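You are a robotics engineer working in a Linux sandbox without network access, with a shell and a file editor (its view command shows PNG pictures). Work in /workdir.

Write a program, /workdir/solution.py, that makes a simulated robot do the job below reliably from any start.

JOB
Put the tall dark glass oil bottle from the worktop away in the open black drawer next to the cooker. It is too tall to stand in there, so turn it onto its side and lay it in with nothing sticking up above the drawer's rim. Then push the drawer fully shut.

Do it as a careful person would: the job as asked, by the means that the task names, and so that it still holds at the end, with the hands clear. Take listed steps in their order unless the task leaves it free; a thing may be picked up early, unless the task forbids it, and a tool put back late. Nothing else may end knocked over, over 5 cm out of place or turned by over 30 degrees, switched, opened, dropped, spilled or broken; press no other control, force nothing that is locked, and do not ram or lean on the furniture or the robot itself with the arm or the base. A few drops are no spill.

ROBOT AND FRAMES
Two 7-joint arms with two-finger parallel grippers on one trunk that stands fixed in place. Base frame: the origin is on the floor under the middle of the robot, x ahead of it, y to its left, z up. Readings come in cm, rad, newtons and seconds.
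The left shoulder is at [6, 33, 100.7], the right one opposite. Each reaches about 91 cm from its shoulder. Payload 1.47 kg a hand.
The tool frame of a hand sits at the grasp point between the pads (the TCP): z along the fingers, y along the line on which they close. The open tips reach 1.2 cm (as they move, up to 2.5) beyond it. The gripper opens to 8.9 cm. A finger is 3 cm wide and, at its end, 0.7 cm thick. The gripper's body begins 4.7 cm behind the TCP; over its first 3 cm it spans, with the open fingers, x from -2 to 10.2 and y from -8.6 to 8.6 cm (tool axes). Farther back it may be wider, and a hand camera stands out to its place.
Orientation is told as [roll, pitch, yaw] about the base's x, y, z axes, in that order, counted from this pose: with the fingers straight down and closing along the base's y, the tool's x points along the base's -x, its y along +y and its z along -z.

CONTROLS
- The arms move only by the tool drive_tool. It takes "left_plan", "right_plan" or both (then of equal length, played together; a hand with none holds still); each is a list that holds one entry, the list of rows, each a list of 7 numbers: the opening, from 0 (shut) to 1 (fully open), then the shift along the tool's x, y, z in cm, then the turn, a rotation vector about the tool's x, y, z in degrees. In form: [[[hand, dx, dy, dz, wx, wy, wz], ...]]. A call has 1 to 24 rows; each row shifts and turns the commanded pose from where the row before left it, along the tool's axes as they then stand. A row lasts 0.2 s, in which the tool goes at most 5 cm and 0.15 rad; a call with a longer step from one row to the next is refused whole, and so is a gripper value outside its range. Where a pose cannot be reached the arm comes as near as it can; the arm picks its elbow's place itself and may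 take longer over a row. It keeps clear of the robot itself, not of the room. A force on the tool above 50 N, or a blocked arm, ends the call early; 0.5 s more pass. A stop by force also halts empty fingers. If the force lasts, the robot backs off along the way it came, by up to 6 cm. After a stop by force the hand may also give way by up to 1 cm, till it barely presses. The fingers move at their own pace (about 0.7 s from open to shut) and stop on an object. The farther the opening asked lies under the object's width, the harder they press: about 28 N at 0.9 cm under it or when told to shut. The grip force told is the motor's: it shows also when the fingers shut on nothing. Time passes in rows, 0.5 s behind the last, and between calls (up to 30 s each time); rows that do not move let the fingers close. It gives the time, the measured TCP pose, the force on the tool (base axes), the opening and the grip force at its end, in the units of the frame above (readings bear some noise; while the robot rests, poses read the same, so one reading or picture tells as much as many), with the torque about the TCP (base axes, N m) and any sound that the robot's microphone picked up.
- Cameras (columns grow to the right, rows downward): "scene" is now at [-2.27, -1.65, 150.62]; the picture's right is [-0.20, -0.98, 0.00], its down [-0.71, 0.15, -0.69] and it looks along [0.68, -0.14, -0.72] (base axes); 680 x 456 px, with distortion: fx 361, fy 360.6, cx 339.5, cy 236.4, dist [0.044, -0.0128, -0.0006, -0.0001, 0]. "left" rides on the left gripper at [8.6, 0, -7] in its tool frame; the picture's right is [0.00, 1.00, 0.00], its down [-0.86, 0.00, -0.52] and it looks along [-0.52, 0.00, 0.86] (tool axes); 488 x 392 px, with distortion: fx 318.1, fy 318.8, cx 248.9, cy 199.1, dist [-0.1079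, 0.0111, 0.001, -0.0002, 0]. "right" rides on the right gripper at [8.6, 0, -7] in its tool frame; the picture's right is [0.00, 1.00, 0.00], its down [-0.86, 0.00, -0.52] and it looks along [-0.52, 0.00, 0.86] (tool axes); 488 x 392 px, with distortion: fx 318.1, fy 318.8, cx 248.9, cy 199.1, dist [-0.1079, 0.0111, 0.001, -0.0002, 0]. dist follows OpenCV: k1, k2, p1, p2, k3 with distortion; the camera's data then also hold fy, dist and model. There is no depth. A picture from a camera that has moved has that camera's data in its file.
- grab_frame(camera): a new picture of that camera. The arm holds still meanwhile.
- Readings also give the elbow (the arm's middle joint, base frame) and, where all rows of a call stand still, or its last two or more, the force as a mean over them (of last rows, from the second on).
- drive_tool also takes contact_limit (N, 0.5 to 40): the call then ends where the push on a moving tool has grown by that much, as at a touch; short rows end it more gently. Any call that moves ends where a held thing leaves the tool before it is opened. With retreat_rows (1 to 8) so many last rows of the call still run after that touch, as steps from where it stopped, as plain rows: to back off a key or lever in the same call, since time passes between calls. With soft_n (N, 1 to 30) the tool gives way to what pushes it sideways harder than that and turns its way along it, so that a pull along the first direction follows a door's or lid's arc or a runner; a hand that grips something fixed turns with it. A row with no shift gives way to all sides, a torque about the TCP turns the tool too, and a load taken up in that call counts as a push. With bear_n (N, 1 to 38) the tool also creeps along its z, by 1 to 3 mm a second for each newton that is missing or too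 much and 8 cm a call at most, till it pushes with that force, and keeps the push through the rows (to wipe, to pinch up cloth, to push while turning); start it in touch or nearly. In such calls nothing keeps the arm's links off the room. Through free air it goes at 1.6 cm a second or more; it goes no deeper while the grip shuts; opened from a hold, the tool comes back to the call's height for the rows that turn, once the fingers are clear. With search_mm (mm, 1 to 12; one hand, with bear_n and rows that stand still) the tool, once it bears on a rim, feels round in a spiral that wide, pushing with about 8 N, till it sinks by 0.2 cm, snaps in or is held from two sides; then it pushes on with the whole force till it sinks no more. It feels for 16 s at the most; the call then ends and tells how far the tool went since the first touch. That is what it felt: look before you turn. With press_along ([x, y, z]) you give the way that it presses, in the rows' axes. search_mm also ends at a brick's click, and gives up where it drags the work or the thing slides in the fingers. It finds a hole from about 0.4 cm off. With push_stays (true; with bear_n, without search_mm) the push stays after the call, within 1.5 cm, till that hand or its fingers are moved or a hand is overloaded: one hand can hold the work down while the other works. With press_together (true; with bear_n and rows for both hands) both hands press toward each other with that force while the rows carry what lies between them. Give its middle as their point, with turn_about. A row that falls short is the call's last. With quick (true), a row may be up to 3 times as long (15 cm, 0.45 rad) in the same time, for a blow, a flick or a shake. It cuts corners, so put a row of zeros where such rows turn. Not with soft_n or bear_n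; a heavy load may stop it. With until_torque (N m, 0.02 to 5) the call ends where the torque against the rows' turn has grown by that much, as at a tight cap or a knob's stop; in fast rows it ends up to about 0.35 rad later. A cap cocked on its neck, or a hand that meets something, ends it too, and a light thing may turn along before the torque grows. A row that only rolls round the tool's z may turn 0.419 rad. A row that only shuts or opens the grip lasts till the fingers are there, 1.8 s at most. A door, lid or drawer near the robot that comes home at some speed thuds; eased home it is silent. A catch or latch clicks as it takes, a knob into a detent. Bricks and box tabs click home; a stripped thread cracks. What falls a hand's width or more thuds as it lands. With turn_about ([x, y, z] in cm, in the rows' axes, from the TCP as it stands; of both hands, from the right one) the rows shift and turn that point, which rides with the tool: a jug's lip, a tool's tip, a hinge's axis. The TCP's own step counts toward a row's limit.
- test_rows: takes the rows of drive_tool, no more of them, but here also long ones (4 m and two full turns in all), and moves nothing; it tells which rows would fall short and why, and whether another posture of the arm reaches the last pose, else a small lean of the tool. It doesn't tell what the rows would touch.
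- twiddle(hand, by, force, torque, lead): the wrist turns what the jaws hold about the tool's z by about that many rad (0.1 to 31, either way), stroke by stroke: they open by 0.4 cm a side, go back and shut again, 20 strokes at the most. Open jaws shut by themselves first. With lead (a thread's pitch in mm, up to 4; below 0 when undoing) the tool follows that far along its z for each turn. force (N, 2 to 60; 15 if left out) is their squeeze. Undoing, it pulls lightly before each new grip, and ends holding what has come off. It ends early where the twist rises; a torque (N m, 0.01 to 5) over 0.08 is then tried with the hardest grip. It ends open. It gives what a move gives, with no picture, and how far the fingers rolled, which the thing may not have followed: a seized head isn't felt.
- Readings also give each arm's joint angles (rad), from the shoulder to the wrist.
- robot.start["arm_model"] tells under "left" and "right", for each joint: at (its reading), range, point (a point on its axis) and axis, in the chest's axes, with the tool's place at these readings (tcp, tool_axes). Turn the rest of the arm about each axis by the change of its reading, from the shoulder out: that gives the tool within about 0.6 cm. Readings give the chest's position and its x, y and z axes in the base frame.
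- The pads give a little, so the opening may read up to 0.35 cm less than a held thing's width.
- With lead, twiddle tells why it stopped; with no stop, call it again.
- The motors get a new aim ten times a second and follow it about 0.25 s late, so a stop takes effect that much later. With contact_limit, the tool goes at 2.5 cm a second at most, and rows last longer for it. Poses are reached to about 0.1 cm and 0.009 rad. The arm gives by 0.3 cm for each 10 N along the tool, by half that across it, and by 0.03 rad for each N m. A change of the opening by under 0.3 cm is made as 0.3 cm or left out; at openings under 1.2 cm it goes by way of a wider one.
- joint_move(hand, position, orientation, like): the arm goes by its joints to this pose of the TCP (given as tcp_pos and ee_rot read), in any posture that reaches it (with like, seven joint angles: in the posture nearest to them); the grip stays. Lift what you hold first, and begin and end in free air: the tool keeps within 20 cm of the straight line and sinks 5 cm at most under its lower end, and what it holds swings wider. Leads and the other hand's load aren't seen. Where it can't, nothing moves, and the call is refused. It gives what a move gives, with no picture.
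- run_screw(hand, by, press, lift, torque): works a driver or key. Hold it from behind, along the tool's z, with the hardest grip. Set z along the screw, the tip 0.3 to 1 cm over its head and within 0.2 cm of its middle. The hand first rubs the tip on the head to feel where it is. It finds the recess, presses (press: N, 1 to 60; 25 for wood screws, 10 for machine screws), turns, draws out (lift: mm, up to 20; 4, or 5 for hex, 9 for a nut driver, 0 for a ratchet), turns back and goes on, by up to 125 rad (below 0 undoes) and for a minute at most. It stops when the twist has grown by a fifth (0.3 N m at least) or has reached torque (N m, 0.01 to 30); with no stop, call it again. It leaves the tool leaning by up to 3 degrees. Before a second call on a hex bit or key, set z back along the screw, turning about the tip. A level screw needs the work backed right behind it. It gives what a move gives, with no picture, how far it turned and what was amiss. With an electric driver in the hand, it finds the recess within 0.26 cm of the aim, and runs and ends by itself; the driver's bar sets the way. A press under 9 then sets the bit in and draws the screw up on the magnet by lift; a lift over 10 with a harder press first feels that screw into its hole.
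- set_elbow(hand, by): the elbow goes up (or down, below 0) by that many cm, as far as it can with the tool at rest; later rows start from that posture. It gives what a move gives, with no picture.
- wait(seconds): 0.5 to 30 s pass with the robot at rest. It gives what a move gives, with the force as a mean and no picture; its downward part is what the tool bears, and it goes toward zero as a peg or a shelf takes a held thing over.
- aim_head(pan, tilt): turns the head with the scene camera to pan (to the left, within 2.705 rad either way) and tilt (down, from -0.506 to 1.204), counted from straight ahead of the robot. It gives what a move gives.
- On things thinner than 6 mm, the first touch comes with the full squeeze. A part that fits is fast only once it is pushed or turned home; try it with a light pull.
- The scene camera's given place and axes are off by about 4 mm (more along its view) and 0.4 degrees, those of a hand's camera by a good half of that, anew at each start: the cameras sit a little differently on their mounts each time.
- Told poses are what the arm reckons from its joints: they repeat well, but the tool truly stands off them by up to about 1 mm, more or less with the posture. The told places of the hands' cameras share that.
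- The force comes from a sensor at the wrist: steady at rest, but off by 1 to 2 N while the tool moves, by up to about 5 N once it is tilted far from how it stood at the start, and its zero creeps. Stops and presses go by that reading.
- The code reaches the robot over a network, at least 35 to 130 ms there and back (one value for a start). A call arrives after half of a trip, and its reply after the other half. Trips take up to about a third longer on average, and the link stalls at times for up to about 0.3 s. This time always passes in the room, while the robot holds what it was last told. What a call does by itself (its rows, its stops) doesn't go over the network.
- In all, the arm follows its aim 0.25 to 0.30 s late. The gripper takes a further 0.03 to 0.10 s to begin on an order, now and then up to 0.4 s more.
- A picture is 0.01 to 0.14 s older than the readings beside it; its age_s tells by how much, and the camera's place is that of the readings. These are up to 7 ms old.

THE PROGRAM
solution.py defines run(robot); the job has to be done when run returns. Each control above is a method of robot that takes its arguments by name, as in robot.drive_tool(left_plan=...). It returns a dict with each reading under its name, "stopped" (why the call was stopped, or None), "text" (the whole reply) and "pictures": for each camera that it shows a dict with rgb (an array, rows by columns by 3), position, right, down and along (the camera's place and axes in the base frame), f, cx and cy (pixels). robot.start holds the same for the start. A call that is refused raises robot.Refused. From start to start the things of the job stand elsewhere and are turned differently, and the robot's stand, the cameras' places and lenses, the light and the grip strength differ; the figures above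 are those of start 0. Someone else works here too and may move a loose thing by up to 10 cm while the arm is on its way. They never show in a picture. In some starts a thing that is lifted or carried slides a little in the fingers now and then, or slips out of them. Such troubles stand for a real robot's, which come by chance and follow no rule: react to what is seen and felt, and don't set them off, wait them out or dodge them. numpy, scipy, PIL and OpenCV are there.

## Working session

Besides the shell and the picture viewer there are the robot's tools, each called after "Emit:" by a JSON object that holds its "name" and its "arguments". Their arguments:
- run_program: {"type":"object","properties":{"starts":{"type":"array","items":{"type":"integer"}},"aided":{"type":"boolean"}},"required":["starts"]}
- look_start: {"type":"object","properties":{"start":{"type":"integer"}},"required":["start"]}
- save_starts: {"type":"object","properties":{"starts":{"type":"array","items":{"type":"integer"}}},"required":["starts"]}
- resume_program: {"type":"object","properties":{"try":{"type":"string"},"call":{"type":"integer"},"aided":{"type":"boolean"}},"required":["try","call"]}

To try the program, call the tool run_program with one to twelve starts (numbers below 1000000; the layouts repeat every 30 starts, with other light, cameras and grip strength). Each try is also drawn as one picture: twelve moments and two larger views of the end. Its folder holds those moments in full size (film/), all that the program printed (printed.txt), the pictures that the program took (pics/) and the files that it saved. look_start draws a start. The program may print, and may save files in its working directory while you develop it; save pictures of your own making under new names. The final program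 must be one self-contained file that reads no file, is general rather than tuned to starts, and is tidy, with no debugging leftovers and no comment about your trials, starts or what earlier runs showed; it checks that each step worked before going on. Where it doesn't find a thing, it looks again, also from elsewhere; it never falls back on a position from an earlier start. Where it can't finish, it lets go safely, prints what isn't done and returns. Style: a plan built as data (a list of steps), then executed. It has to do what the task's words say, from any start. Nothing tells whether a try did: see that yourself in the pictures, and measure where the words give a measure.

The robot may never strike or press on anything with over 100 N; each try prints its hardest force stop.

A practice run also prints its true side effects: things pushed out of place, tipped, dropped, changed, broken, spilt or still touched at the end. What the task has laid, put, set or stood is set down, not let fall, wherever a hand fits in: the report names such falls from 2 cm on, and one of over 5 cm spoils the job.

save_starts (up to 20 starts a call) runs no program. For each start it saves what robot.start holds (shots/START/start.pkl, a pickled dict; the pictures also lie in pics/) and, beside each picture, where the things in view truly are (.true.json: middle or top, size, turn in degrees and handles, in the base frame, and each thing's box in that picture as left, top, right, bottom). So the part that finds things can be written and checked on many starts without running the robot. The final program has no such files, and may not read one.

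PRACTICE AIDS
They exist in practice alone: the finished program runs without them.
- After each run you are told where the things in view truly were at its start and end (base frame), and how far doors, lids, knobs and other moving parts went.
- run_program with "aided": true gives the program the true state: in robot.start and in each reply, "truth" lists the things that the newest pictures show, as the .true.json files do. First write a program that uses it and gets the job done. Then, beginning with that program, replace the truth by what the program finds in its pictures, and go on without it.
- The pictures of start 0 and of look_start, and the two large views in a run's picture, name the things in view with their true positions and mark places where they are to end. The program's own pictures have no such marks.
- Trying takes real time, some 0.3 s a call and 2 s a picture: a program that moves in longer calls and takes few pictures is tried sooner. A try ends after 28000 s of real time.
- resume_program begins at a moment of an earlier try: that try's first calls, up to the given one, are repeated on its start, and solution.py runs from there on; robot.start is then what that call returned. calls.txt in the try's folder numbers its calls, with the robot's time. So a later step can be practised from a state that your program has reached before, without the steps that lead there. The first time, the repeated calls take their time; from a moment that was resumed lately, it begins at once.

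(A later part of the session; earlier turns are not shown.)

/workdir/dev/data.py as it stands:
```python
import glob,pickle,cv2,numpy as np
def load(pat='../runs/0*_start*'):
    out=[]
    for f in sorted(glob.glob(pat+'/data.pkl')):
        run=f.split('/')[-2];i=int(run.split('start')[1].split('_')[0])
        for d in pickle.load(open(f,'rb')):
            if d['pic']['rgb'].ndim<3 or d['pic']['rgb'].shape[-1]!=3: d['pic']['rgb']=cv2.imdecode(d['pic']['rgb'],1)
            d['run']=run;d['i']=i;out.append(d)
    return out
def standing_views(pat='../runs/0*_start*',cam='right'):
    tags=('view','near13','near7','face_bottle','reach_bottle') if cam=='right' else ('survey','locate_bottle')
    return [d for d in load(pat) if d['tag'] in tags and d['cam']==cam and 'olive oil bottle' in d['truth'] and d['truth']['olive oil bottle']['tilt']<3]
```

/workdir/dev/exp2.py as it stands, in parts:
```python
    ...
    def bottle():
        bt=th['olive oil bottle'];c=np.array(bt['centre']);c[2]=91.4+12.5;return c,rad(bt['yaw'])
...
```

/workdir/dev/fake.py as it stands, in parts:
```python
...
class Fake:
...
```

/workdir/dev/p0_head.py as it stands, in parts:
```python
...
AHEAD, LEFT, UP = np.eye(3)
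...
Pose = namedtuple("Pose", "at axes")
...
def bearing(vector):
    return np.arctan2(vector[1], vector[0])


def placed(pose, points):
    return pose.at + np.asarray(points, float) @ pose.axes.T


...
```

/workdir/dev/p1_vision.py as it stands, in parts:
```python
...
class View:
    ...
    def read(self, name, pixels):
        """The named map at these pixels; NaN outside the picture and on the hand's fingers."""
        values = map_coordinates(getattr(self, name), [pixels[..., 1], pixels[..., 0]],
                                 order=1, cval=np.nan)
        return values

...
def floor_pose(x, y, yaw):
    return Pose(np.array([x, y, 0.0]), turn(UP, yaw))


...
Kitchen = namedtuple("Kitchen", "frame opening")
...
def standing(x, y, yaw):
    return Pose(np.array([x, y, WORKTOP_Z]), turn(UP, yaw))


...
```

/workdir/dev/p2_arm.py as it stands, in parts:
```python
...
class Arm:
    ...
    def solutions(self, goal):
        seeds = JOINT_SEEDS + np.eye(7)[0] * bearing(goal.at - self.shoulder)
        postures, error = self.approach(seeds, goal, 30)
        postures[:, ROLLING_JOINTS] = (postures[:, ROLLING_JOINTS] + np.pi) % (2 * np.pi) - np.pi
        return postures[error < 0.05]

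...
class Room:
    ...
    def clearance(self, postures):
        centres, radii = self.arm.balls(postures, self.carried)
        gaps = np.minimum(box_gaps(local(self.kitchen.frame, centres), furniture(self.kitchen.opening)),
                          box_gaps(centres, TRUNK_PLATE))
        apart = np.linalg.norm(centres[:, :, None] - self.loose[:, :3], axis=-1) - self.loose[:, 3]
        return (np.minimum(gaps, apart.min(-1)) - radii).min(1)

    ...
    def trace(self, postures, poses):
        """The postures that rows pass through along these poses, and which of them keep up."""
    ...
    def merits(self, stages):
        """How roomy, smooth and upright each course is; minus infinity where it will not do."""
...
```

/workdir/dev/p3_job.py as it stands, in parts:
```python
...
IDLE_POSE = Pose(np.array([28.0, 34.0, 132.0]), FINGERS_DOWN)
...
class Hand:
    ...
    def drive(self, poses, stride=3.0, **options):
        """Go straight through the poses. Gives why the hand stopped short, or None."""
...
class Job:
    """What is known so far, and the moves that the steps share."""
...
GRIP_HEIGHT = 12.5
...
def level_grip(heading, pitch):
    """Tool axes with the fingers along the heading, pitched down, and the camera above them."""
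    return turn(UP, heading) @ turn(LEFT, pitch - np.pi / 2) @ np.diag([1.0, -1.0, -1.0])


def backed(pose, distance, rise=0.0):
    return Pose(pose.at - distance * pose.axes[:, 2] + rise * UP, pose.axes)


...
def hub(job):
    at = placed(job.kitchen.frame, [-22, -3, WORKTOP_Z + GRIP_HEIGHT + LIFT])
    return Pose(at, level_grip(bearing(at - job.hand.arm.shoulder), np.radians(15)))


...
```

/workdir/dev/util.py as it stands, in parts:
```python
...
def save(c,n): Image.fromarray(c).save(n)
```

Emit:
{"name": "run_program", "arguments": {"starts": [30,37,34,36,38,39,40,41,42,43,44,45], "aided": true}}

```text
start 30: the program ran to its end; ended at 87 s after 48 calls; force stops 0; side effects: none; picture: runs/007_start30/film.png
truly, at the start (base frame, cm): olive oil bottle middle [82.9, -11.2, 105.8], turned -169.0 degrees; left cabinet middle drawer middle [61.1, 4.3, 50.5], slid to 40.0 (shut 0.0, open 42.0)
truly, at the end (base frame, cm): olive oil bottle middle [88.1, -28.0, 46.8], turned 68.0 degrees; left cabinet middle drawer middle [89.4, -24.0, 50.5], slid to -0.0 (shut 0.0, open 42.0); front left knob middle [49.4, -28.3, 82.1], turned to 0.0 degrees (shut 0.0, open 160.0); back left knob middle [40.9, -36.8, 82.1], turned to 0.0 degrees (shut 0.0, open 160.0); left cabinet top drawer middle [90.6, -25.3, 76.4], slid to 0.0 (shut 0.0, open 42.0)
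truly, parts that move: left cabinet middle drawer slides from 0 (shut) to 420 (open) mm: 400 at the start, 0 to 400 on the way, -0 at the end; front left knob turns from 0 (shut) to 160 (open) degrees: 0 at the start, 0 to 0 on the way, 0 at the end; back left knob turns from 0 (shut) to 160 (open) degrees: 0 at the start, 0 to 0 on the way, 0 at the end; left cabinet top drawer slides from 0 (shut) to 420 (open) mm: 0 at the start, 0 to 0 on the way, 0 at the end; right sink unit sink cupboard door turns from 0 (shut) to 94 (open) degrees: 0 at the start, 0 to 0 on the way, 0 at the end

start 37: the program ran to its end; ended at 13 s after 8 calls; force stops 0; side effects: none; picture: runs/007_start37/film.png
truly, at the start (base frame, cm): olive oil bottle middle [92.6, -12.9, 105.8], turned 49.0 degrees; left cabinet middle drawer middle [57.5, 0.7, 50.5], slid to 40.0 (shut 0.0, open 42.0)
truly, at the end (base frame, cm): olive oil bottle middle [92.6, -12.9, 105.8], turned 49.0 degrees; left cabinet middle drawer middle [57.5, 0.7, 50.5], slid to 40.0 (shut 0.0, open 42.0); lid middle [92.6, -12.9, 119.5], turned 49.0 degrees; left cabinet top drawer middle [87.1, -28.8, 76.4], slid to 0.0 (shut 0.0, open 42.0); front left knob middle [45.9, -31.9, 82.1], turned to 0.0 degrees (shut 0.0, open 160.0)
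truly, parts that move: left cabinet middle drawer slides from 0 (shut) to 420 (open) mm: 400 at the start, 400 to 400 on the way, 400 at the end; left cabinet top drawer slides from 0 (shut) to 420 (open) mm: 0 at the start, 0 to 0 on the way, 0 at the end; front left knob turns from 0 (shut) to 160 (open) degrees: 0 at the start, 0 to 0 on the way, 0 at the end
reach_bottle the arm has no clear way

start 34: the program ran to its end; ended at 88 s after 45 calls; force stops 0; side effects: none; picture: runs/007_start34/film.png
truly, at the start (base frame, cm): olive oil bottle middle [72.3, -23.7, 105.8], turned -134.0 degrees; left cabinet middle drawer middle [61.1, 4.3, 50.5], slid to 40.0 (shut 0.0, open 42.0); pan grate middle [31.4, -74.2, 93.0], turned -135.0 degrees; pan grate middle [58.3, -47.4, 93.0], turned -135.0 degrees; back right knob middle [20.8, -56.9, 82.1], turned to 0.0 degrees (shut 0.0, open 160.0); oven dial middle [30.9, -46.8, 82.1], turned to 0.0 degrees (shut 0.0, open 260.0)
truly, at the end (base frame, cm): olive oil bottle middle [87.9, -27.4, 46.8], turned -108.0 degrees; left cabinet middle drawer middle [89.4, -24.0, 50.5], slid to -0.0 (shut 0.0, open 42.0); front left knob middle [49.4, -28.3, 82.1], turned to 0.0 degrees (shut 0.0, open 160.0); back left knob middle [40.9, -36.8, 82.1], turned to 0.0 degrees (shut 0.0, open 160.0); left cabinet top drawer middle [90.6, -25.3, 76.4], slid to 0.0 (shut 0.0, open 42.0)
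truly, parts that move: left cabinet middle drawer slides from 0 (shut) to 420 (open) mm: 400 at the start, -0 to 400 on the way, -0 at the end; back right knob turns from 0 (shut) to 160 (open) degrees: 0 at the start, 0 to 0 on the way, 0 at the end; oven dial turns from 0 (shut) to 260 (open) degrees: 0 at the start, 0 to 0 on the way, 0 at the end; front left knob turns from 0 (shut) to 160 (open) degrees: 0 at the start, 0 to 0 on the way, 0 at the end; back left knob turns from 0 (shut) to 160 (open) degrees: 0 at the start, 0 to 0 on the way, 0 at the end; left cabinet top drawer slides from 0 (shut) to 420 (open) mm: 0 at the start, 0 to 0 on the way, 0 at the end; right sink unit sink cupboard door turns from 0 (shut) to 94 (open) degrees: 0 at the start, 0 to 0 on the way, 0 at the end

start 36: the program ran to its end; ended at 84 s after 48 calls; force stops 0; side effects: none; picture: runs/007_start36/film.png
truly, at the start (base frame, cm): olive oil bottle middle [73.7, -23.2, 105.8], turned 58.0 degrees; left cabinet middle drawer middle [61.1, 4.3, 50.5], slid to 40.0 (shut 0.0, open 42.0); lid middle [73.7, -23.2, 119.5], turned 58.0 degrees; front left knob middle [49.4, -28.3, 82.1], turned to 0.0 degrees (shut 0.0, open 160.0); back left knob middle [40.9, -36.8, 82.1], turned to 0.0 degrees (shut 0.0, open 160.0)
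truly, at the end (base frame, cm): olive oil bottle middle [91.7, -29.3, 46.8], turned -111.0 degrees; left cabinet middle drawer middle [89.4, -24.0, 50.5], slid to -0.0 (shut 0.0, open 42.0); front left knob middle [49.4, -28.3, 82.1], turned to 0.0 degrees (shut 0.0, open 160.0); back left knob middle [40.9, -36.8, 82.1], turned to 0.0 degrees (shut 0.0, open 160.0); left cabinet top drawer middle [90.6, -25.3, 76.4], slid to 0.0 (shut 0.0, open 42.0)
truly, parts that move: left cabinet middle drawer slides from 0 (shut) to 420 (open) mm: 400 at the start, 0 to 400 on the way, -0 at the end; front left knob turns from 0 (shut) to 160 (open) degrees: 0 at the start, 0 to 0 on the way, 0 at the end; back left knob turns from 0 (shut) to 160 (open) degrees: 0 at the start, 0 to 0 on the way, 0 at the end; left cabinet top drawer slides from 0 (shut) to 420 (open) mm: 0 at the start, 0 to 0 on the way, 0 at the end; right sink unit sink cupboard door turns from 0 (shut) to 94 (open) degrees: 0 at the start, 0 to 0 on the way, 0 at the end

start 38: the program ran to its end; ended at 84 s after 50 calls; force stops 0; side effects: none; picture: runs/007_start38/film.png
truly, at the start (base frame, cm): olive oil bottle middle [88.2, -0.7, 105.8], turned -7.0 degrees; left cabinet middle drawer middle [64.6, 7.8, 50.5], slid to 40.0 (shut 0.0, open 42.0)
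truly, at the end (base frame, cm): olive oil bottle middle [92.7, -22.7, 46.8], turned 46.0 degrees; left cabinet middle drawer middle [92.9, -20.5, 50.5], slid to -0.0 (shut 0.0, open 42.0); front left knob middle [52.9, -24.8, 82.1], turned to 0.0 degrees (shut 0.0, open 160.0); back left knob middle [44.5, -33.3, 82.1], turned to 0.0 degrees (shut 0.0, open 160.0); left cabinet top drawer middle [94.2, -21.7, 76.4], slid to 0.0 (shut 0.0, open 42.0)
truly, parts that move: left cabinet middle drawer slides from 0 (shut) to 420 (open) mm: 400 at the start, -0 to 400 on the way, -0 at the end; front left knob turns from 0 (shut) to 160 (open) degrees: 0 at the start, 0 to 0 on the way, 0 at the end; back left knob turns from 0 (shut) to 160 (open) degrees: 0 at the start, 0 to 0 on the way, 0 at the end; left cabinet top drawer slides from 0 (shut) to 420 (open) mm: 0 at the start, 0 to 0 on the way, 0 at the end; oven dial turns from 0 (shut) to 260 (open) degrees: 0 at the start, 0 to 0 on the way, 0 at the end; right sink unit sink cupboard door turns from 0 (shut) to 94 (open) degrees: 0 at the start, 0 to 0 on the way, 0 at the end

start 39: the program ran to its end; ended at 86 s after 45 calls; force stops 0; side effects: none; picture: runs/007_start39/film.png
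truly, at the start (base frame, cm): olive oil bottle middle [79.1, -32.7, 105.8], turned -6.0 degrees; left cabinet middle drawer middle [64.6, 0.7, 50.5], slid to 40.0 (shut 0.0, open 42.0); pan grate middle [34.9, -77.8, 93.0], turned -135.0 degrees; back right knob middle [24.4, -60.4, 82.1], turned to 0.0 degrees (shut 0.0, open 160.0); oven dial middle [34.4, -50.4, 82.1], turned to 0.0 degrees (shut 0.0, open 260.0); pan grate middle [61.8, -50.9, 93.0], turned -135.0 degrees
truly, at the end (base frame, cm): olive oil bottle middle [91.3, -31.2, 46.8], turned 71.0 degrees; left cabinet middle drawer middle [92.9, -27.5, 50.5], slid to -0.0 (shut 0.0, open 42.0); front left knob middle [52.9, -31.9, 82.1], turned to 0.0 degrees (shut 0.0, open 160.0); left cabinet top drawer middle [94.2, -28.8, 76.4], slid to 0.0 (shut 0.0, open 42.0)
truly, parts that move: left cabinet middle drawer slides from 0 (shut) to 420 (open) mm: 400 at the start, -0 to 400 on the way, -0 at the end; back right knob turns from 0 (shut) to 160 (open) degrees: 0 at the start, 0 to 0 on the way, 0 at the end; oven dial turns from 0 (shut) to 260 (open) degrees: 0 at the start, 0 to 0 on the way, 0 at the end; back left knob turns from 0 (shut) to 160 (open) degrees: 0 at the start, 0 to 0 on the way, 0 at the end; front left knob turns from 0 (shut) to 160 (open) degrees: 0 at the start, 0 to 0 on the way, 0 at the end; left cabinet top drawer slides from 0 (shut) to 420 (open) mm: 0 at the start, 0 to 0 on the way, 0 at the end; right sink unit sink cupboard door turns from 0 (shut) to 94 (open) degrees: 0 at the start, 0 to 0 on the way, 0 at the end

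start 40: the program ran to its end; ended at 88 s after 45 calls; force stops 0; side effects: none; picture: runs/007_start40/film.png
truly, at the start (base frame, cm): olive oil bottle middle [83.8, -25.1, 105.8], turned 94.0 degrees; left cabinet middle drawer middle [61.1, 4.3, 50.5], slid to 40.0 (shut 0.0, open 42.0); front left knob middle [49.4, -28.3, 82.1], turned to 0.0 degrees (shut 0.0, open 160.0); back left knob middle [40.9, -36.8, 82.1], turned to 0.0 degrees (shut 0.0, open 160.0)
truly, at the end (base frame, cm): olive oil bottle middle [87.1, -27.9, 46.8], turned -110.0 degrees; left cabinet middle drawer middle [89.4, -24.0, 50.5], slid to -0.0 (shut 0.0, open 42.0); front left knob middle [49.4, -28.3, 82.1], turned to 0.0 degrees (shut 0.0, open 160.0); back left knob middle [40.9, -36.8, 82.1], turned to 0.0 degrees (shut 0.0, open 160.0); left cabinet top drawer middle [90.6, -25.3, 76.4], slid to 0.0 (shut 0.0, open 42.0)
truly, parts that move: left cabinet middle drawer slides from 0 (shut) to 420 (open) mm: 400 at the start, -0 to 400 on the way, -0 at the end; front left knob turns from 0 (shut) to 160 (open) degrees: 0 at the start, 0 to 0 on the way, 0 at the end; back left knob turns from 0 (shut) to 160 (open) degrees: 0 at the start, 0 to 0 on the way, 0 at the end; left cabinet top drawer slides from 0 (shut) to 420 (open) mm: 0 at the start, 0 to 0 on the way, 0 at the end; right sink unit sink cupboard door turns from 0 (shut) to 94 (open) degrees: 0 at the start, 0 to 0 on the way, 0 at the end

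start 41: the program ran to its end; ended at 88 s after 45 calls; force stops 0; side effects: none; picture: runs/007_start41/film.png
truly, at the start (base frame, cm): olive oil bottle middle [83.8, -15.2, 105.8], turned 73.0 degrees; left cabinet middle drawer middle [64.6, 0.7, 50.5], slid to 40.0 (shut 0.0, open 42.0); front left knob middle [52.9, -31.9, 82.1], turned to 0.0 degrees (shut 0.0, open 160.0); back left knob middle [44.5, -40.3, 82.1], turned to 0.0 degrees (shut 0.0, open 160.0)
truly, at the end (base frame, cm): olive oil bottle middle [91.9, -31.1, 46.8], turned -110.0 degrees; left cabinet middle drawer middle [92.9, -27.5, 50.5], slid to -0.0 (shut 0.0, open 42.0); front left knob middle [52.9, -31.9, 82.1], turned to 0.0 degrees (shut 0.0, open 160.0); back left knob middle [44.5, -40.3, 82.1], turned to 0.0 degrees (shut 0.0, open 160.0); left cabinet top drawer middle [94.2, -28.8, 76.4], slid to 0.0 (shut 0.0, open 42.0)
truly, parts that move: left cabinet middle drawer slides from 0 (shut) to 420 (open) mm: 400 at the start, 0 to 400 on the way, -0 at the end; front left knob turns from 0 (shut) to 160 (open) degrees: 0 at the start, 0 to 0 on the way, 0 at the end; back left knob turns from 0 (shut) to 160 (open) degrees: 0 at the start, 0 to 0 on the way, 0 at the end; left cabinet top drawer slides from 0 (shut) to 420 (open) mm: 0 at the start, 0 to 0 on the way, 0 at the end; right sink unit sink cupboard door turns from 0 (shut) to 94 (open) degrees: 0 at the start, 0 to 0 on the way, 0 at the end

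start 42: the program ran to its end; ended at 82 s after 45 calls; force stops 0; side effects: none; picture: runs/007_start42/film.png
truly, at the start (base frame, cm): olive oil bottle middle [89.8, -20.5, 105.8], turned -159.0 degrees; left cabinet middle drawer middle [61.1, 4.3, 50.5], slid to 40.0 (shut 0.0, open 42.0); front left knob middle [49.4, -28.3, 82.1], turned to 0.0 degrees (shut 0.0, open 160.0); back left knob middle [40.9, -36.8, 82.1], turned to 0.0 degrees (shut 0.0, open 160.0)
truly, at the end (base frame, cm): olive oil bottle middle [88.9, -28.5, 46.8], turned 68.0 degrees; left cabinet middle drawer middle [89.4, -24.0, 50.5], slid to -0.0 (shut 0.0, open 42.0); front left knob middle [49.4, -28.3, 82.1], turned to 0.0 degrees (shut 0.0, open 160.0); back left knob middle [40.9, -36.8, 82.1], turned to 0.0 degrees (shut 0.0, open 160.0); left cabinet top drawer middle [90.6, -25.3, 76.4], slid to 0.0 (shut 0.0, open 42.0)
truly, parts that move: left cabinet middle drawer slides from 0 (shut) to 420 (open) mm: 400 at the start, -0 to 400 on the way, -0 at the end; front left knob turns from 0 (shut) to 160 (open) degrees: 0 at the start, 0 to 0 on the way, 0 at the end; back left knob turns from 0 (shut) to 160 (open) degrees: 0 at the start, 0 to 0 on the way, 0 at the end; left cabinet top drawer slides from 0 (shut) to 420 (open) mm: 0 at the start, 0 to 0 on the way, 0 at the end; right sink unit sink cupboard door turns from 0 (shut) to 94 (open) degrees: 0 at the start, 0 to 0 on the way, 0 at the end

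start 43: the program ran to its end; ended at 90 s after 48 calls; force stops 0; side effects: none; picture: runs/007_start43/film.png
truly, at the start (base frame, cm): olive oil bottle middle [80.5, -17.9, 105.8], turned 158.0 degrees; left cabinet middle drawer middle [64.6, 0.7, 50.5], slid to 40.0 (shut 0.0, open 42.0)
truly, at the end (base frame, cm): left cabinet middle drawer middle [92.9, -27.5, 50.5], slid to -0.0 (shut 0.0, open 42.0); front left knob middle [52.9, -31.9, 82.1], turned to 0.0 degrees (shut 0.0, open 160.0); left cabinet top drawer middle [94.2, -28.8, 76.4], slid to 0.0 (shut 0.0, open 42.0)
truly, parts that move: left cabinet middle drawer slides from 0 (shut) to 420 (open) mm: 400 at the start, -0 to 400 on the way, -0 at the end; back left knob turns from 0 (shut) to 160 (open) degrees: 0 at the start, 0 to 0 on the way, 0 at the end; front left knob turns from 0 (shut) to 160 (open) degrees: 0 at the start, 0 to 0 on the way, 0 at the end; left cabinet top drawer slides from 0 (shut) to 420 (open) mm: 0 at the start, 0 to 0 on the way, 0 at the end; right sink unit sink cupboard door turns from 0 (shut) to 94 (open) degrees: 0 at the start, 0 to 0 on the way, 0 at the end

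start 44: the program ran to its end; ended at 10 s after 6 calls; force stops 0; side effects: none; picture: runs/007_start44/film.png
truly, at the start (base frame, cm): olive oil bottle middle [84.0, -20.5, 105.8], turned 128.0 degrees; left cabinet middle drawer middle [64.6, 0.7, 50.5], slid to 40.0 (shut 0.0, open 42.0); pan grate middle [34.9, -77.8, 93.0], turned -135.0 degrees
truly, at the end (base frame, cm): olive oil bottle middle [84.0, -20.5, 105.8], turned 128.0 degrees; left cabinet middle drawer middle [64.6, 0.7, 50.5], slid to 40.0 (shut 0.0, open 42.0); pan grate middle [61.8, -50.9, 93.0], turned -135.0 degrees; lid middle [84.0, -20.5, 119.5], turned 128.0 degrees; pan grate middle [80.8, -69.9, 93.0], turned -135.0 degrees; back left knob middle [44.5, -40.3, 82.1], turned to 0.0 degrees (shut 0.0, open 160.0); pan grate middle [34.9, -77.8, 93.0], turned -135.0 degrees
truly, parts that move: left cabinet middle drawer slides from 0 (shut) to 420 (open) mm: 400 at the start, 400 to 400 on the way, 400 at the end; back left knob turns from 0 (shut) to 160 (open) degrees: 0 at the start, 0 to 0 on the way, 0 at the end
face_bottle the arm has no clear way

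start 45: the program ran to its end; ended at 14 s after 8 calls; force stops 0; side effects: none; picture: runs/007_start45/film.png
truly, at the start (base frame, cm): olive oil bottle middle [91.9, -10.7, 105.8], turned -129.0 degrees; left cabinet middle drawer middle [57.5, 0.7, 50.5], slid to 40.0 (shut 0.0, open 42.0)
truly, at the end (base frame, cm): olive oil bottle middle [91.9, -10.7, 105.8], turned -129.0 degrees; left cabinet middle drawer middle [57.5, 0.7, 50.5], slid to 40.0 (shut 0.0, open 42.0); lid middle [91.9, -10.7, 119.5], turned -129.0 degrees; left cabinet top drawer middle [87.1, -28.8, 76.4], slid to 0.0 (shut 0.0, open 42.0); front left knob middle [45.9, -31.9, 82.1], turned to 0.0 degrees (shut 0.0, open 160.0)
truly, parts that move: left cabinet middle drawer slides from 0 (shut) to 420 (open) mm: 400 at the start, 400 to 400 on the way, 400 at the end; left cabinet top drawer slides from 0 (shut) to 420 (open) mm: 0 at the start, 0 to 0 on the way, 0 at the end; front left knob turns from 0 (shut) to 160 (open) degrees: 0 at the start, 0 to 0 on the way, 0 at the end
reach_bottle the arm has no clear way
```

```bash
cd /workdir/dev; cat > hs.py <<'EOF'
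"""One line a run: bottle fits, in-hand history, events."""
import sys,re,glob
for d in sorted(sum((glob.glob('../runs/'+a) for a in sys.argv[1:]),[])):
    L=open(d+'/log.txt').read().split('\n');step='';out=[];ff=''
    for l in L:
        if l.startswith('# step'):
            step=l[7:]
            if step.split('_')[0] in('lift','carry','turn','lay','recover','inspect'): out.append('|'+step.split('_')[0])
        m=re.search(r'pic right truth \[.*?\] (\S+) (\d+) in hand \[(.*)\]',l)
        if m and step.split('_')[0] in('lift','carry','turn','lay'):
            x=[float(v) for v in m[3].split()];out.append(f'({x[0]:.1f},{x[2]:.1f},{m[2]}°)')
        m=re.search(r'w=(\S+) ff=(\S+)',l)
        if m and step=='lift_bottle' and float(m[2])>10 and not ff: ff=f'w{m[1]} ff{m[2]}';out.append(ff)
        if l.startswith('# weight'): out.append('W%.1f'%float(l.split()[2]))
        if l.startswith('# touch'): out.append('dz'+l.rstrip(']').split()[-1])
        if l.startswith('# home'): out.append('click' if 'click' in l else 'NOCLICK')
        if 'REFUSED' in l: out.append('R')
        if l.startswith('# setback'): out.append('<<'+l[10:70]+'>>')
        if 'Error' in l: out.append(l)
        m=re.search(r'# kitchen.* (\S+) (\S+) ERR \[(.*)\]',l)
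        if m: out.append('K'+','.join('%.1f'%float(v) for v in m[3].split()[:2]))
        m=re.search(r'# bottle.* (True|False) ERR \[(.*)\] (\S+)',l)
        if m: x=[float(v) for v in m[2].split()];out.append('%s%.1f'%('e' if m[1]=='True' else 'E',(x[0]**2+x[1]**2)**.5))
    print(d.split('/')[-1],' '.join(out))
EOF
python3 hs.py '007*'; for s in 37 44 45; do grep -E '^# (bottle|kitchen|enter)' ../runs/007_start$s/log.txt | cut -c1-150; done
```

```text
007_start30 K-0.3,-0.1 E0.4 e0.4 e0.3 e0.3 |lift w6.21 ff28.0 (1.8,-0.6,0°) (1.9,-0.6,0°) W8.0 |carry (1.9,-0.6,1°) |turn R (1.4,-0.3,60°) (1.4,-0.3,89°) |lay (1.4,-0.3,89°) (1.3,-0.3,90°) dz0.64 |inspect click
007_start34 K-0.5,0.1 E0.5 e0.1 e0.3 e0.3 |lift w6.16 ff27.8 (1.8,-0.6,1°) (1.8,-0.6,1°) W8.0 |carry (1.3,-0.5,0°) |turn (1.3,-0.5,90°) |lay (1.5,-0.1,91°) (1.5,-0.1,90°) dz0.77 |inspect click
007_start36 K0.0,-0.0 E0.3 e0.2 e0.2 e0.1 |lift w6.12 ff28.2 (1.7,-0.7,0°) (-1.1,0.0,0°) W7.5 |carry (-1.9,0.7,8°) |turn R (-2.0,0.8,59°) (-1.9,0.8,82°) |lay (-1.8,0.8,79°) (-1.9,0.7,90°) dz0.83 |inspect click
007_start37 K-0.8,-0.9 e0.4
007_start38 K-0.1,0.2 R E0.1 e0.1 e0.1 e0.1 |lift w6.4 ff27.9 (1.7,-0.4,0°) (1.6,-0.4,0°) W7.9 |carry (1.6,-0.3,1°) |turn R (1.6,-0.3,58°) (1.5,-0.4,89°) |lay (1.8,0.1,91°) (1.7,0.0,90°) dz1.31 |inspect click
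007_start39 K-0.4,-0.0 e0.2 e0.2 e0.1 e0.1 |lift w6.12 ff28.6 (1.9,-0.4,0°) (1.9,-0.5,0°) W7.9 |carry (1.6,-0.3,0°) |turn (1.6,-0.3,90°) |lay (1.6,-0.3,90°) (1.6,-0.4,90°) dz0.61 |inspect click
007_start40 K-0.7,-0.6 e0.3 e0.3 e0.2 e0.2 |lift w6.53 ff28.0 (1.8,-0.6,0°) (1.7,-0.7,0°) W8.0 |carry (1.5,-0.8,1°) |turn (1.4,-0.7,89°) |lay (1.4,-0.7,90°) (1.4,-0.8,90°) dz0.19 |inspect click
007_start41 K-0.2,0.5 E0.2 e0.2 e0.1 e0.2 |lift w6.12 ff27.4 (1.9,-0.2,0°) (1.9,-0.3,0°) W8.1 |carry (1.9,-0.3,0°) |turn (1.8,-0.3,90°) |lay (1.8,-0.3,90°) (1.8,-0.3,90°) dz0.78 |inspect click
007_start42 K-0.2,-0.2 E0.2 e0.2 e0.3 e0.3 |lift w6.15 ff28.1 (1.9,-0.2,0°) (1.8,-0.2,0°) W7.2 |carry (1.2,-0.1,0°) |turn (0.7,0.1,90°) |lay (0.7,0.1,90°) (0.7,0.1,90°) dz0.88 |inspect click
007_start43 K-0.5,-0.4 e0.2 e0.1 e0.1 e0.1 |lift w6.12 ff28.1 (1.9,-0.3,0°) (1.9,-0.3,0°) W7.9 |carry (1.8,-0.3,0°) |turn R (0.8,0.2,71°) (0.8,0.2,89°) |lay (0.8,0.1,88°) (0.9,0.2,90°) dz0.98 |inspect click
007_start44 K-1.3,-0.2
007_start45 K-0.9,-0.8 e0.6
# kitchen [ 71.31 -14.3    0.  ] -45.66 39.33 ERR [-0.84 -0.91  0.  ]
# bottle [ 92.01 -12.95  91.4 ] [0. 0. 1.] 62.0 0.9814960479736328 ERR [-0.59 -0.05  0.  ] 13.0
# enter 38 1.073698094389145 [ 1.57  0.86 -1.52  1.97 -0.44 -0.15  1.31] 1
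# bottle [ 92.86 -12.64  91.4 ] [0. 0. 1.] 49.1 0.9768325805664062 0.9109457015991211 ERR [0.26 0.26 0.  ] 0.1
# bottle [ 92.86 -12.64  91.4 ] [0. 0. 1.] 49.1 True ERR [0.26 0.26 0.  ] 0.1
# kitchen [ 78.6  -13.48   0.  ] -45.43 39.08 ERR [-1.28 -0.2   0.  ]
# bottle [ 84.4  -20.06  91.4 ] [0. 0. 1.] 51.6 0.9750455220540365 ERR [0.4  0.44 0.  ] 13.6
# kitchen [ 71.29 -14.18   0.  ] -45.81 39.21 ERR [-0.93 -0.84  0.  ]
# bottle [ 91.46 -11.08  91.4 ] [0. 0. 1.] 60.3 0.979281234741211 ERR [-0.44 -0.38  0.  ] 9.3
# enter 34 0.7979948880581547 [ 1.6   0.86 -1.52  1.95 -0.51 -0.1   1.39] 1
# bottle [ 92.46 -10.98  91.4 ] [0. 0. 1.] 45.9 0.9743114471435547 0.9096617380777995 ERR [ 0.56 -0.28  0.  ] -5.1
# bottle [ 92.46 -10.98  91.4 ] [0. 0. 1.] 45.9 True ERR [ 0.56 -0.28  0.  ] -5.1
```

```bash
cd /workdir/dev && cat > t_lift.py <<'EOF'
import data,util,numpy as np,cv2,sys
cols=[]
for run in sys.argv[1:]:
    D=[d for d in data.load('../runs/'+run) if d['tag'] in('lift_bottle','carry_bottle') and d['cam']=='right'][:3]
    cols.append(np.vstack([cv2.putText(d['pic']['rgb'].copy(),run+' '+d['tag'],(5,20),0,.6,(0,255,0),2) for d in D]))
util.save(cv2.resize(np.hstack(cols),None,fx=.65,fy=.65,interpolation=cv2.INTER_AREA),'/tmp/m.png')
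EOF
python3 t_lift.py 005_start30 007_start36 007_start34 005_start31 007_start40 005_start35; grep -E '^\[(1[7-9]|2[0-9]|3[0-2])\]' ../runs/007_start36/log.txt | cut -c1-200
```

```text
[17] wait r t=21.4 p=[73.8, -23.28, 103.97] q=[ 0.75  0.88 -0.41  1.2   1.9  -0.89 -1.21] F=[0.0, 0.6, 0.5] T=[0.1, 0.15, -0.17] w=8.89 ff=0.2 
[18] drive r t=23.2 p=[73.81, -23.33, 103.97] q=[ 0.75  0.88 -0.41  1.2   1.9  -0.89 -1.22] F=[2.5, 0.9, 0.8] T=[0.08, 0.06, -0.19] w=6.12 ff=28.2 
[19] pic right truth [73.6, -23.2, 105.8] 57.0 0 in hand [ 1.7   0.01 -0.72]
[20] drive r t=24.6 p=[73.83, -23.33, 106.84] q=[ 0.71  0.85 -0.36  1.12  1.93 -0.92 -1.33] F=[0.3, 0.7, -2.6] T=[0.06, 0.12, -0.13] w=6.12 ff=27.8 
[21] pic right truth [73.6, -23.2, 105.8] 56.0 0 in hand [-1.07  0.02  0.02]
[22] wait r t=25.9 p=[73.84, -23.38, 106.85] q=[ 0.71  0.85 -0.36  1.12  1.93 -0.92 -1.33] F=[-0.2, 0.4, -7.0] T=[0.1, 0.12, -0.13] w=6.12 ff=27.9 
[23] drive r t=29.4 p=[58.35, 2.94, 106.74] q=[ 0.83  0.2  -0.26  2.3  -0.08 -0.66  0.1 ] F=[-0.2, 0.0, -7.8] T=[0.03, 0.12, -0.13] w=6.12 ff=26.9 
[24] pic right truth [58.5, 3.1, 104.7] 125.0 8 in hand [-1.91 -0.05  0.74]
[25] REFUSED joint_move it found no way there; nothing moved
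[26] joint r t=32.5 p=[60.24, 7.89, 97.37] q=[ 0.72  0.34 -0.08  1.92 -0.17  0.18 -0.94] F=[0.3, 0.1, -8.1] T=[0.37, 0.23, -0.02] w=6.12 ff=27.0 
[27] pic right truth [61.2, 6.3, 96.3] -176.0 59 in hand [-1.99  0.03  0.79]
[28] joint r t=34.7 p=[57.41, 3.63, 93.86] q=[ 0.64  0.48  0.07  1.52 -0.3   1.03 -1.95] F=[-0.2, 0.3, -7.5] T=[0.13, 0.4, -0.01] w=6.12 ff=27.9 
[29] pic right truth [59.3, 2.9, 93.6] -110.0 82 in hand [-1.89 -0.02  0.77]
[30] drive r t=40.2 p=[61.07, 0.29, 50.92] q=[ 0.61  1.41 -0.06  1.22 -0.43  0.39 -1.78] F=[0.5, 0.0, -8.3] T=[0.15, 0.46, -0.01] w=6.12 ff=27.2 
[31] pic right truth [62.9, -0.5, 50.6] -110.0 79 in hand [-1.84 -0.1   0.83]
[32] drive r t=44.1 p=[60.98, 0.18, 46.95] q=[ 0.62  1.55 -0.07  1.07 -0.43  0.39 -1.76] F=[-0.4, 0.3, -5.5] T=[-0.01, 0.05, -0.04] w=6.12 ff=27.5 stopped in row 16 (right hand): the force on the tool
```

View /tmp/m.png

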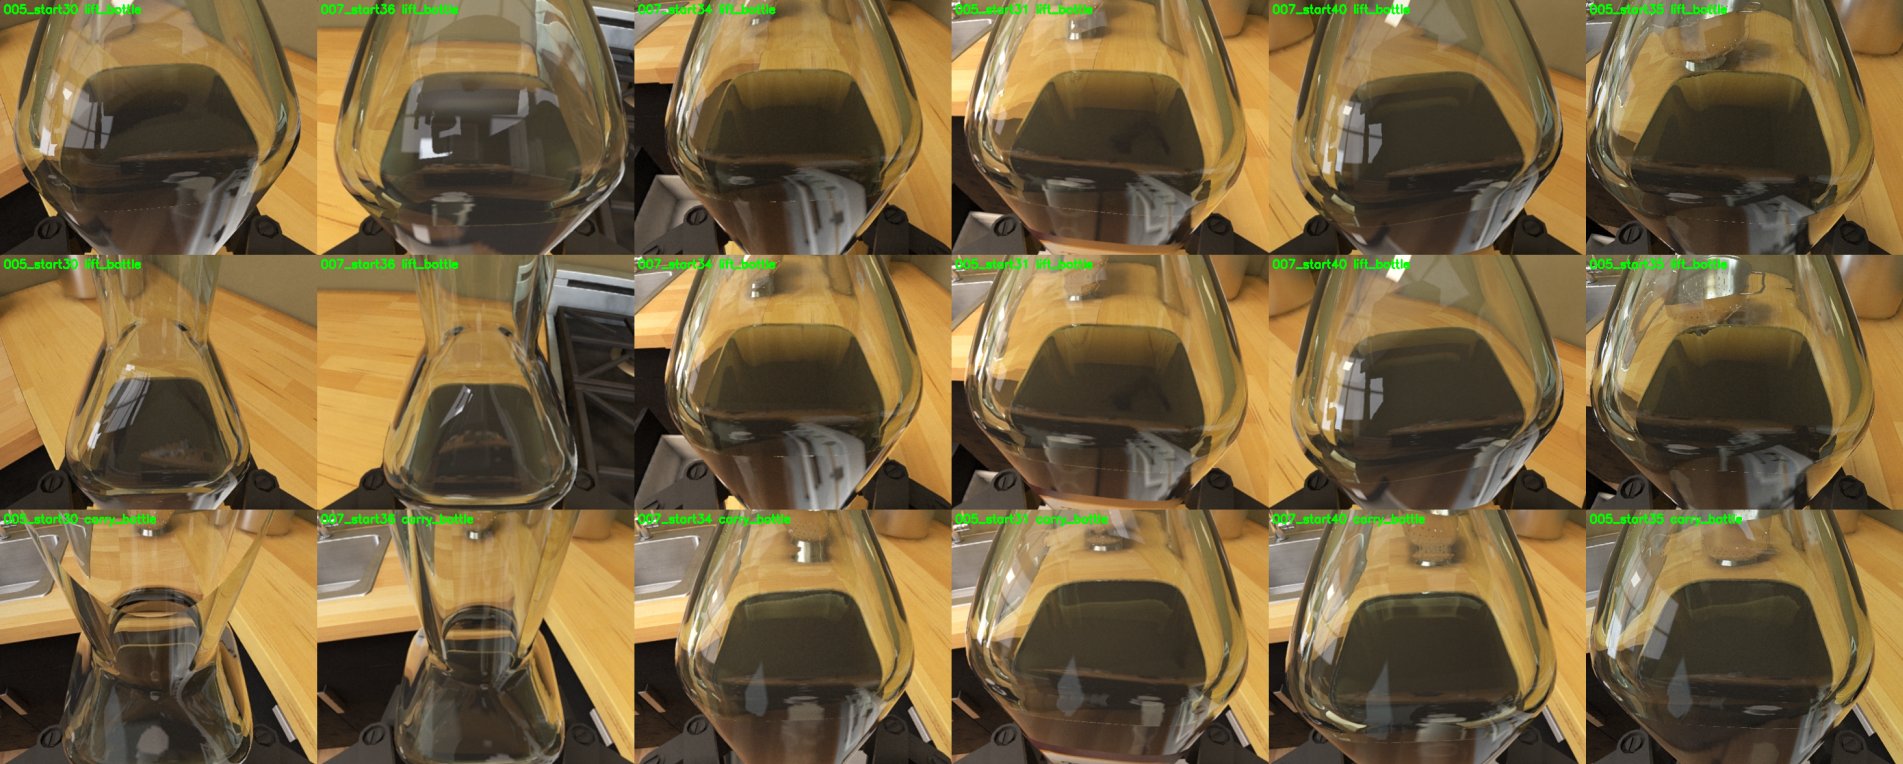

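```bash
cd /workdir/dev && cat > t_diag.py <<'EOF'
from fake import *
def diag(i,b,k,cands):
    job=Job(Fake(i));job.kitchen=k;job.bottle=b;job.idle.drive([IDLE_POSE])
    room=job.room(False);middle=placed(b,GRIP_HEIGHT*UP);outward=bearing(middle-job.hand.arm.shoulder)
    askew = (bearing(job.bottle.axes[:, 0]) - outward + np.pi / 4) % (np.pi / 2) - np.pi / 4
    print('start',i,'askew',np.degrees(askew),'D',np.linalg.norm(middle-job.hand.arm.shoulder))
    for short,dev,pitch in cands:
        g=backed(Pose(middle,level_grip(outward+np.radians(dev),np.radians(pitch))),short);poses=[backed(g,22),g,backed(g,0,3),hub(job)]
        Q=room.arm.solutions(g);print(' cand',short,dev,pitch,len(Q))
        if not len(Q): continue
        B,k1=room.trace(Q,poses[1::-1]);A,k2=room.trace(Q,poses[1:]);st=np.concatenate([B[::-1],A])
        gap=room.clearance(st.reshape(-1,7)).reshape(st.shape[:2]);slack=np.minimum(st-room.arm.low,room.arm.high-st).min((0,2));jerk=abs(np.diff(st,axis=0)).max((0,2));m=room.merits(st)
        for j in np.argsort(-np.minimum(gap.min(0),3)+abs(Q[:,2])*.5-np.isfinite(m)*3)[:3]: print('    ',Q[j],'gap %.1f@%d slack %.2f jerk %.2f'%(gap[:,j].min(),gap[:,j].argmin(),slack[j],jerk[j]),k1[j],k2[j],round(m[j],1))
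diag(7,standing(92.86,-12.64,np.radians(49.1)),Kitchen(floor_pose(71.31,-14.3,np.radians(-45.66)),39.33),[(s,0,p) for s in(0,2) for p in(0,8,15,22)])
diag(14,standing(84.4,-20.06,np.radians(51.6)),Kitchen(floor_pose(78.6,-13.48,np.radians(-45.43)),39.08),[(0,d,15) for d in(42,21,0,-24,-48)])
EOF
python3 t_diag.py; grep -E '^\[' ../runs/007_start44/log.txt | cut -c1-200;  grep -E '^\[' ../runs/007_start37/log.txt | cut -c1-200
```

```text
start 7 askew 35.9017688560568 D 89.27322610951168
 cand 0 0 0 24
     [ 0.51  1.59 -1.74  0.39  2.93  0.12 -1.19] gap 1.1@15 slack -0.06 jerk 0.60 False False -inf
     [ 0.18  1.45  0.89  0.44  0.18 -0.33 -1.06] gap 0.3@15 slack -0.02 jerk 0.57 True False -inf
     [ 0.51  1.61 -1.8   0.39  2.94  0.12 -1.14] gap 0.7@15 slack -0.06 jerk 0.59 False False -inf
 cand 0 0 8 30
     [ 0.24  1.21 -0.14  0.77 -0.2  -0.27  0.31] gap 3.2@6 slack 0.31 jerk 0.20 True True 2.6
     [ 0.24  1.21 -0.12  0.77 -0.18 -0.27  0.28] gap 3.0@6 slack 0.31 jerk 0.20 True True 2.5
     [ 0.25  1.22 -0.22  0.74 -0.33 -0.27  0.51] gap 3.2@6 slack 0.28 jerk 0.20 True True 2.4
 cand 0 0 15 30
     [ 0.23  1.13 -0.    0.82  0.   -0.12  0.  ] gap 6.4@7 slack 0.35 jerk 0.17 True True 3.9
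     [ 0.23  1.13 -0.    0.82 -0.   -0.12  0.  ] gap 6.4@7 slack 0.35 jerk 0.17 True True 3.9
     [ 0.2   1.14  0.    0.8  -0.3  -0.11  0.29] gap 6.9@15 slack 0.33 jerk 0.17 True True 3.7
 cand 0 0 22 23
     [ 0.23  1.1  -0.    0.78 -0.    0.07  0.  ] gap 9.4@29 slack 0.27 jerk 0.19 True True 3.6
     [ 0.23  1.1  -0.    0.78  0.    0.07  0.  ] gap 9.4@29 slack 0.27 jerk 0.19 True True 3.6
     [ 0.18  1.11  0.08  0.77 -0.21  0.08  0.14] gap 9.8@30 slack 0.27 jerk 0.19 True True 3.5
 cand 2 0 0 30
     [ 0.19  1.    0.09  0.82 -3.13  0.25  3.06] gap 5.3@7 slack -0.17 jerk 0.18 True True -inf
     [ 0.28  1.   -0.09  0.82  3.13  0.25 -3.06] gap 5.3@7 slack -0.09 jerk 0.18 True True -inf
     [ 0.15  1.    0.15  0.82 -3.12  0.25  3.  ] gap 5.2@7 slack -0.19 jerk 0.18 True True -inf
 cand 2 0 8 30
     [ 0.32  1.08 -0.32  1.   -0.26 -0.39  0.52] gap 3.4@7 slack 0.54 jerk 0.14 True True 3.6
     [ 0.33  1.08 -0.33  1.   -0.27 -0.39  0.53] gap 3.3@7 slack 0.54 jerk 0.14 True True 3.5
     [ 0.28  1.07 -0.17  1.02 -0.14 -0.38  0.28] gap 2.9@7 slack 0.56 jerk 0.13 True True 3.4
 cand 2 0 15 30
     [ 0.23  1.   -0.    1.05  0.   -0.21  0.  ] gap 6.4@9 slack 0.58 jerk 0.12 True True 4.7
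     [ 0.23  1.   -0.    1.05 -0.   -0.21  0.  ] gap 6.4@9 slack 0.58 jerk 0.12 True True 4.7
     [ 0.33  1.05  0.02  0.84  1.14 -0.12 -1.13] gap 8.0@15 slack 0.39 jerk 0.41 False False 1.4
 cand 2 0 22 20
     [ 0.23  0.96 -0.    1.01 -0.   -0.02  0.  ] gap 9.8@28 slack 0.52 jerk 0.13 True True 4.7
     [ 0.23  0.96 -0.    1.01  0.   -0.02  0.  ] gap 9.8@28 slack 0.52 jerk 0.13 True True 4.7
     [ 0.19  0.97  0.05  1.   -0.22 -0.01  0.18] gap 10.2@29 slack 0.51 jerk 0.13 True True 4.6
start 14 askew 42.23496296094737 D 79.5159822488536
 cand 0 42 15 18
     [-0.61  1.02  1.09  1.3   0.58  0.41 -1.59] gap 6.0@15 slack 0.63 jerk 0.09 True True 3.4
     [-0.62  1.04  1.12  1.31  0.53  0.4  -1.56] gap 5.7@15 slack 0.66 jerk 0.09 True True 3.4
     [-0.67  1.13  1.23  1.33  0.27  0.36 -1.41] gap 4.7@15 slack 0.79 jerk 0.09 True True 3.5
 cand 0 21 15 30
     [-0.07  0.93 -0.05  1.04 -1.43 -0.62  1.26] gap 6.2@13 slack 0.44 jerk 0.20 True True 3.6
     [-0.03  0.93 -0.13  1.03 -1.38 -0.65  1.27] gap 6.4@13 slack 0.44 jerk 0.19 True True 3.6
     [-0.26  0.95  0.34  1.04 -1.7  -0.47  1.25] gap 5.3@12 slack 0.42 jerk 0.35 True False 2.5
 cand 0 0 15 30
     [ 0.16  0.7  -0.    1.6   0.   -0.46 -0.  ] gap 3.0@15 slack 0.69 jerk 0.08 True True 4.0
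     [ 0.16  0.7  -0.    1.6   0.   -0.46  0.  ] gap 3.0@15 slack 0.69 jerk 0.08 True True 4.0
     [ 0.19  0.7  -0.04  1.6  -0.03 -0.46  0.05] gap 3.2@15 slack 0.69 jerk 0.08 True True 4.2
 cand 0 -24 15 30
     [ 0.4   1.02  0.08  0.84  1.57 -0.69 -1.44] gap 10.9@15 slack 0.13 jerk 0.38 True True 1.6
     [ 0.37  1.02  0.15  0.84  1.51 -0.72 -1.44] gap 10.9@15 slack 0.13 jerk 0.37 True True 1.5
     [ 0.28  1.05  0.4   0.82  1.34 -0.8  -1.47] gap 10.9@15 slack 0.13 jerk 0.36 True True 1.3
 cand 0 -48 15 18
     [ 0.01  0.92  0.71  1.13 -1.94  1.28  1.8 ] gap 10.9@15 slack 0.24 jerk 0.12 True True 2.4
     [ 0.89  1.04 -1.02  1.18 -0.59  0.6   1.59] gap 10.9@15 slack 0.56 jerk 0.12 True True 3.3
     [ 0.9   1.05 -1.04  1.18 -0.55  0.6   1.58] gap 10.9@15 slack 0.58 jerk 0.12 True True 3.3
[1] drive l t=3.0 p=[27.99, 34.0, 132.03] q=[ 0.62 -0.48 -0.3   1.33 -0.18  2.27 -2.9 ] F=[0.0, -0.1, 0.0] T=[0.02, 0.01, -0.01] w=8.88 ff=0.2 
[2] joint r t=6.8 p=[54.47, -50.69, 123.49] q=[-0.2  -0.45 -0.03  2.48  0.42 -0.31 -0.39] F=[0.6, 0.2, 0.1] T=[-0.04, 0.04, -0.06] w=8.88 ff=0.0 
[3] aim_h r t=8.2 p=[54.49, -50.67, 123.5] q=[-0.2  -0.45 -0.03  2.48  0.42 -0.31 -0.39] F=[0.2, 0.4, 0.0] T=[-0.04, 0.0, -0.07] w=8.88 ff=0.0 
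[4] pic scene truth [84.0, -20.5, 105.8] 128.0 0 in hand [-14.23 -38.55  20.15]
[5] aim_h r t=9.6 p=[54.49, -50.67, 123.5] q=[-0.2  -0.45 -0.03  2.48  0.42 -0.31 -0.39] F=[0.2, 0.3, 0.0] T=[-0.04, 0.01, -0.06] w=8.88 ff=0.0 
[6] pic scene truth [84.0, -20.5, 105.8] 128.0 0 in hand [-14.23 -38.55  20.15]
[1] drive l t=2.2 p=[27.98, 34.03, 131.99] q=[ 0.7  -0.5  -0.33  1.34 -0.2   2.27 -2.86] F=[0.4, -0.2, -0.1] T=[0.03, 0.05, 0.0] w=8.88 ff=0.0 
[2] joint r t=5.5 p=[54.41, -50.69, 123.51] q=[-0.2  -0.45 -0.04  2.48  0.39 -0.3  -0.37] F=[0.1, -0.2, 0.3] T=[0.0, 0.02, 0.06] w=8.88 ff=0.1 
[3] aim_h r t=6.8 p=[54.45, -50.63, 123.53] q=[-0.21 -0.45 -0.03  2.48  0.4  -0.3  -0.38] F=[0.1, 0.0, 0.2] T=[-0.01, 0.02, 0.05] w=8.88 ff=0.1 
[4] pic scene truth [92.6, -12.9, 105.8] 49.0 0 in hand [-13.24 -48.51  25.79]
[5] aim_h r t=8.2 p=[54.45, -50.63, 123.53] q=[-0.21 -0.45 -0.03  2.48  0.4  -0.3  -0.38] F=[0.2, -0.1, 0.2] T=[0.0, 0.02, 0.05] w=8.88 ff=0.1 
[6] pic scene truth [92.6, -12.9, 105.8] 49.0 0 in hand [-13.24 -48.51  25.79]
[7] joint r t=12.7 p=[70.96, -10.28, 109.52] q=[ 1.57  0.86 -1.49  1.99 -0.26 -0.15  1.14] F=[0.0, -0.2, 0.1] T=[0.0, 0.0, 0.07] w=8.88 ff=0.1 
[8] pic right truth [92.6, -12.9, 105.8] 49.0 0 in hand [ 2.16 -0.26 22.01]
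```

```bash
cd /workdir/dev && cat > t_show.py <<'EOF'
import data,util,numpy as np,cv2,sys
tag,cam,cols,sc=sys.argv[1],sys.argv[2],int(sys.argv[3]),float(sys.argv[4])
D=[d for p in sys.argv[5:] for d in data.load('../runs/'+p) if d['tag']==tag and d['cam']==cam]
I=[cv2.putText(d['pic']['rgb'].copy(),d['run'],(5,20),0,.7,(0,255,0),2) for d in D]
I+=[I[0]*0]*(-len(I)%cols)
util.save(cv2.resize(np.vstack([np.hstack(I[j:j+cols]) for j in range(0,len(I),cols)]),None,fx=sc,fy=sc,interpolation=cv2.INTER_AREA),'/tmp/m.png')
EOF
python3 t_show.py withdraw right 7 .5 '005*' '007*'; cp /tmp/m.png /tmp/m2.png; python3 t_show.py inspect_bottle right 5 .7 '005*' '007*'
```

```text
(no output)
```

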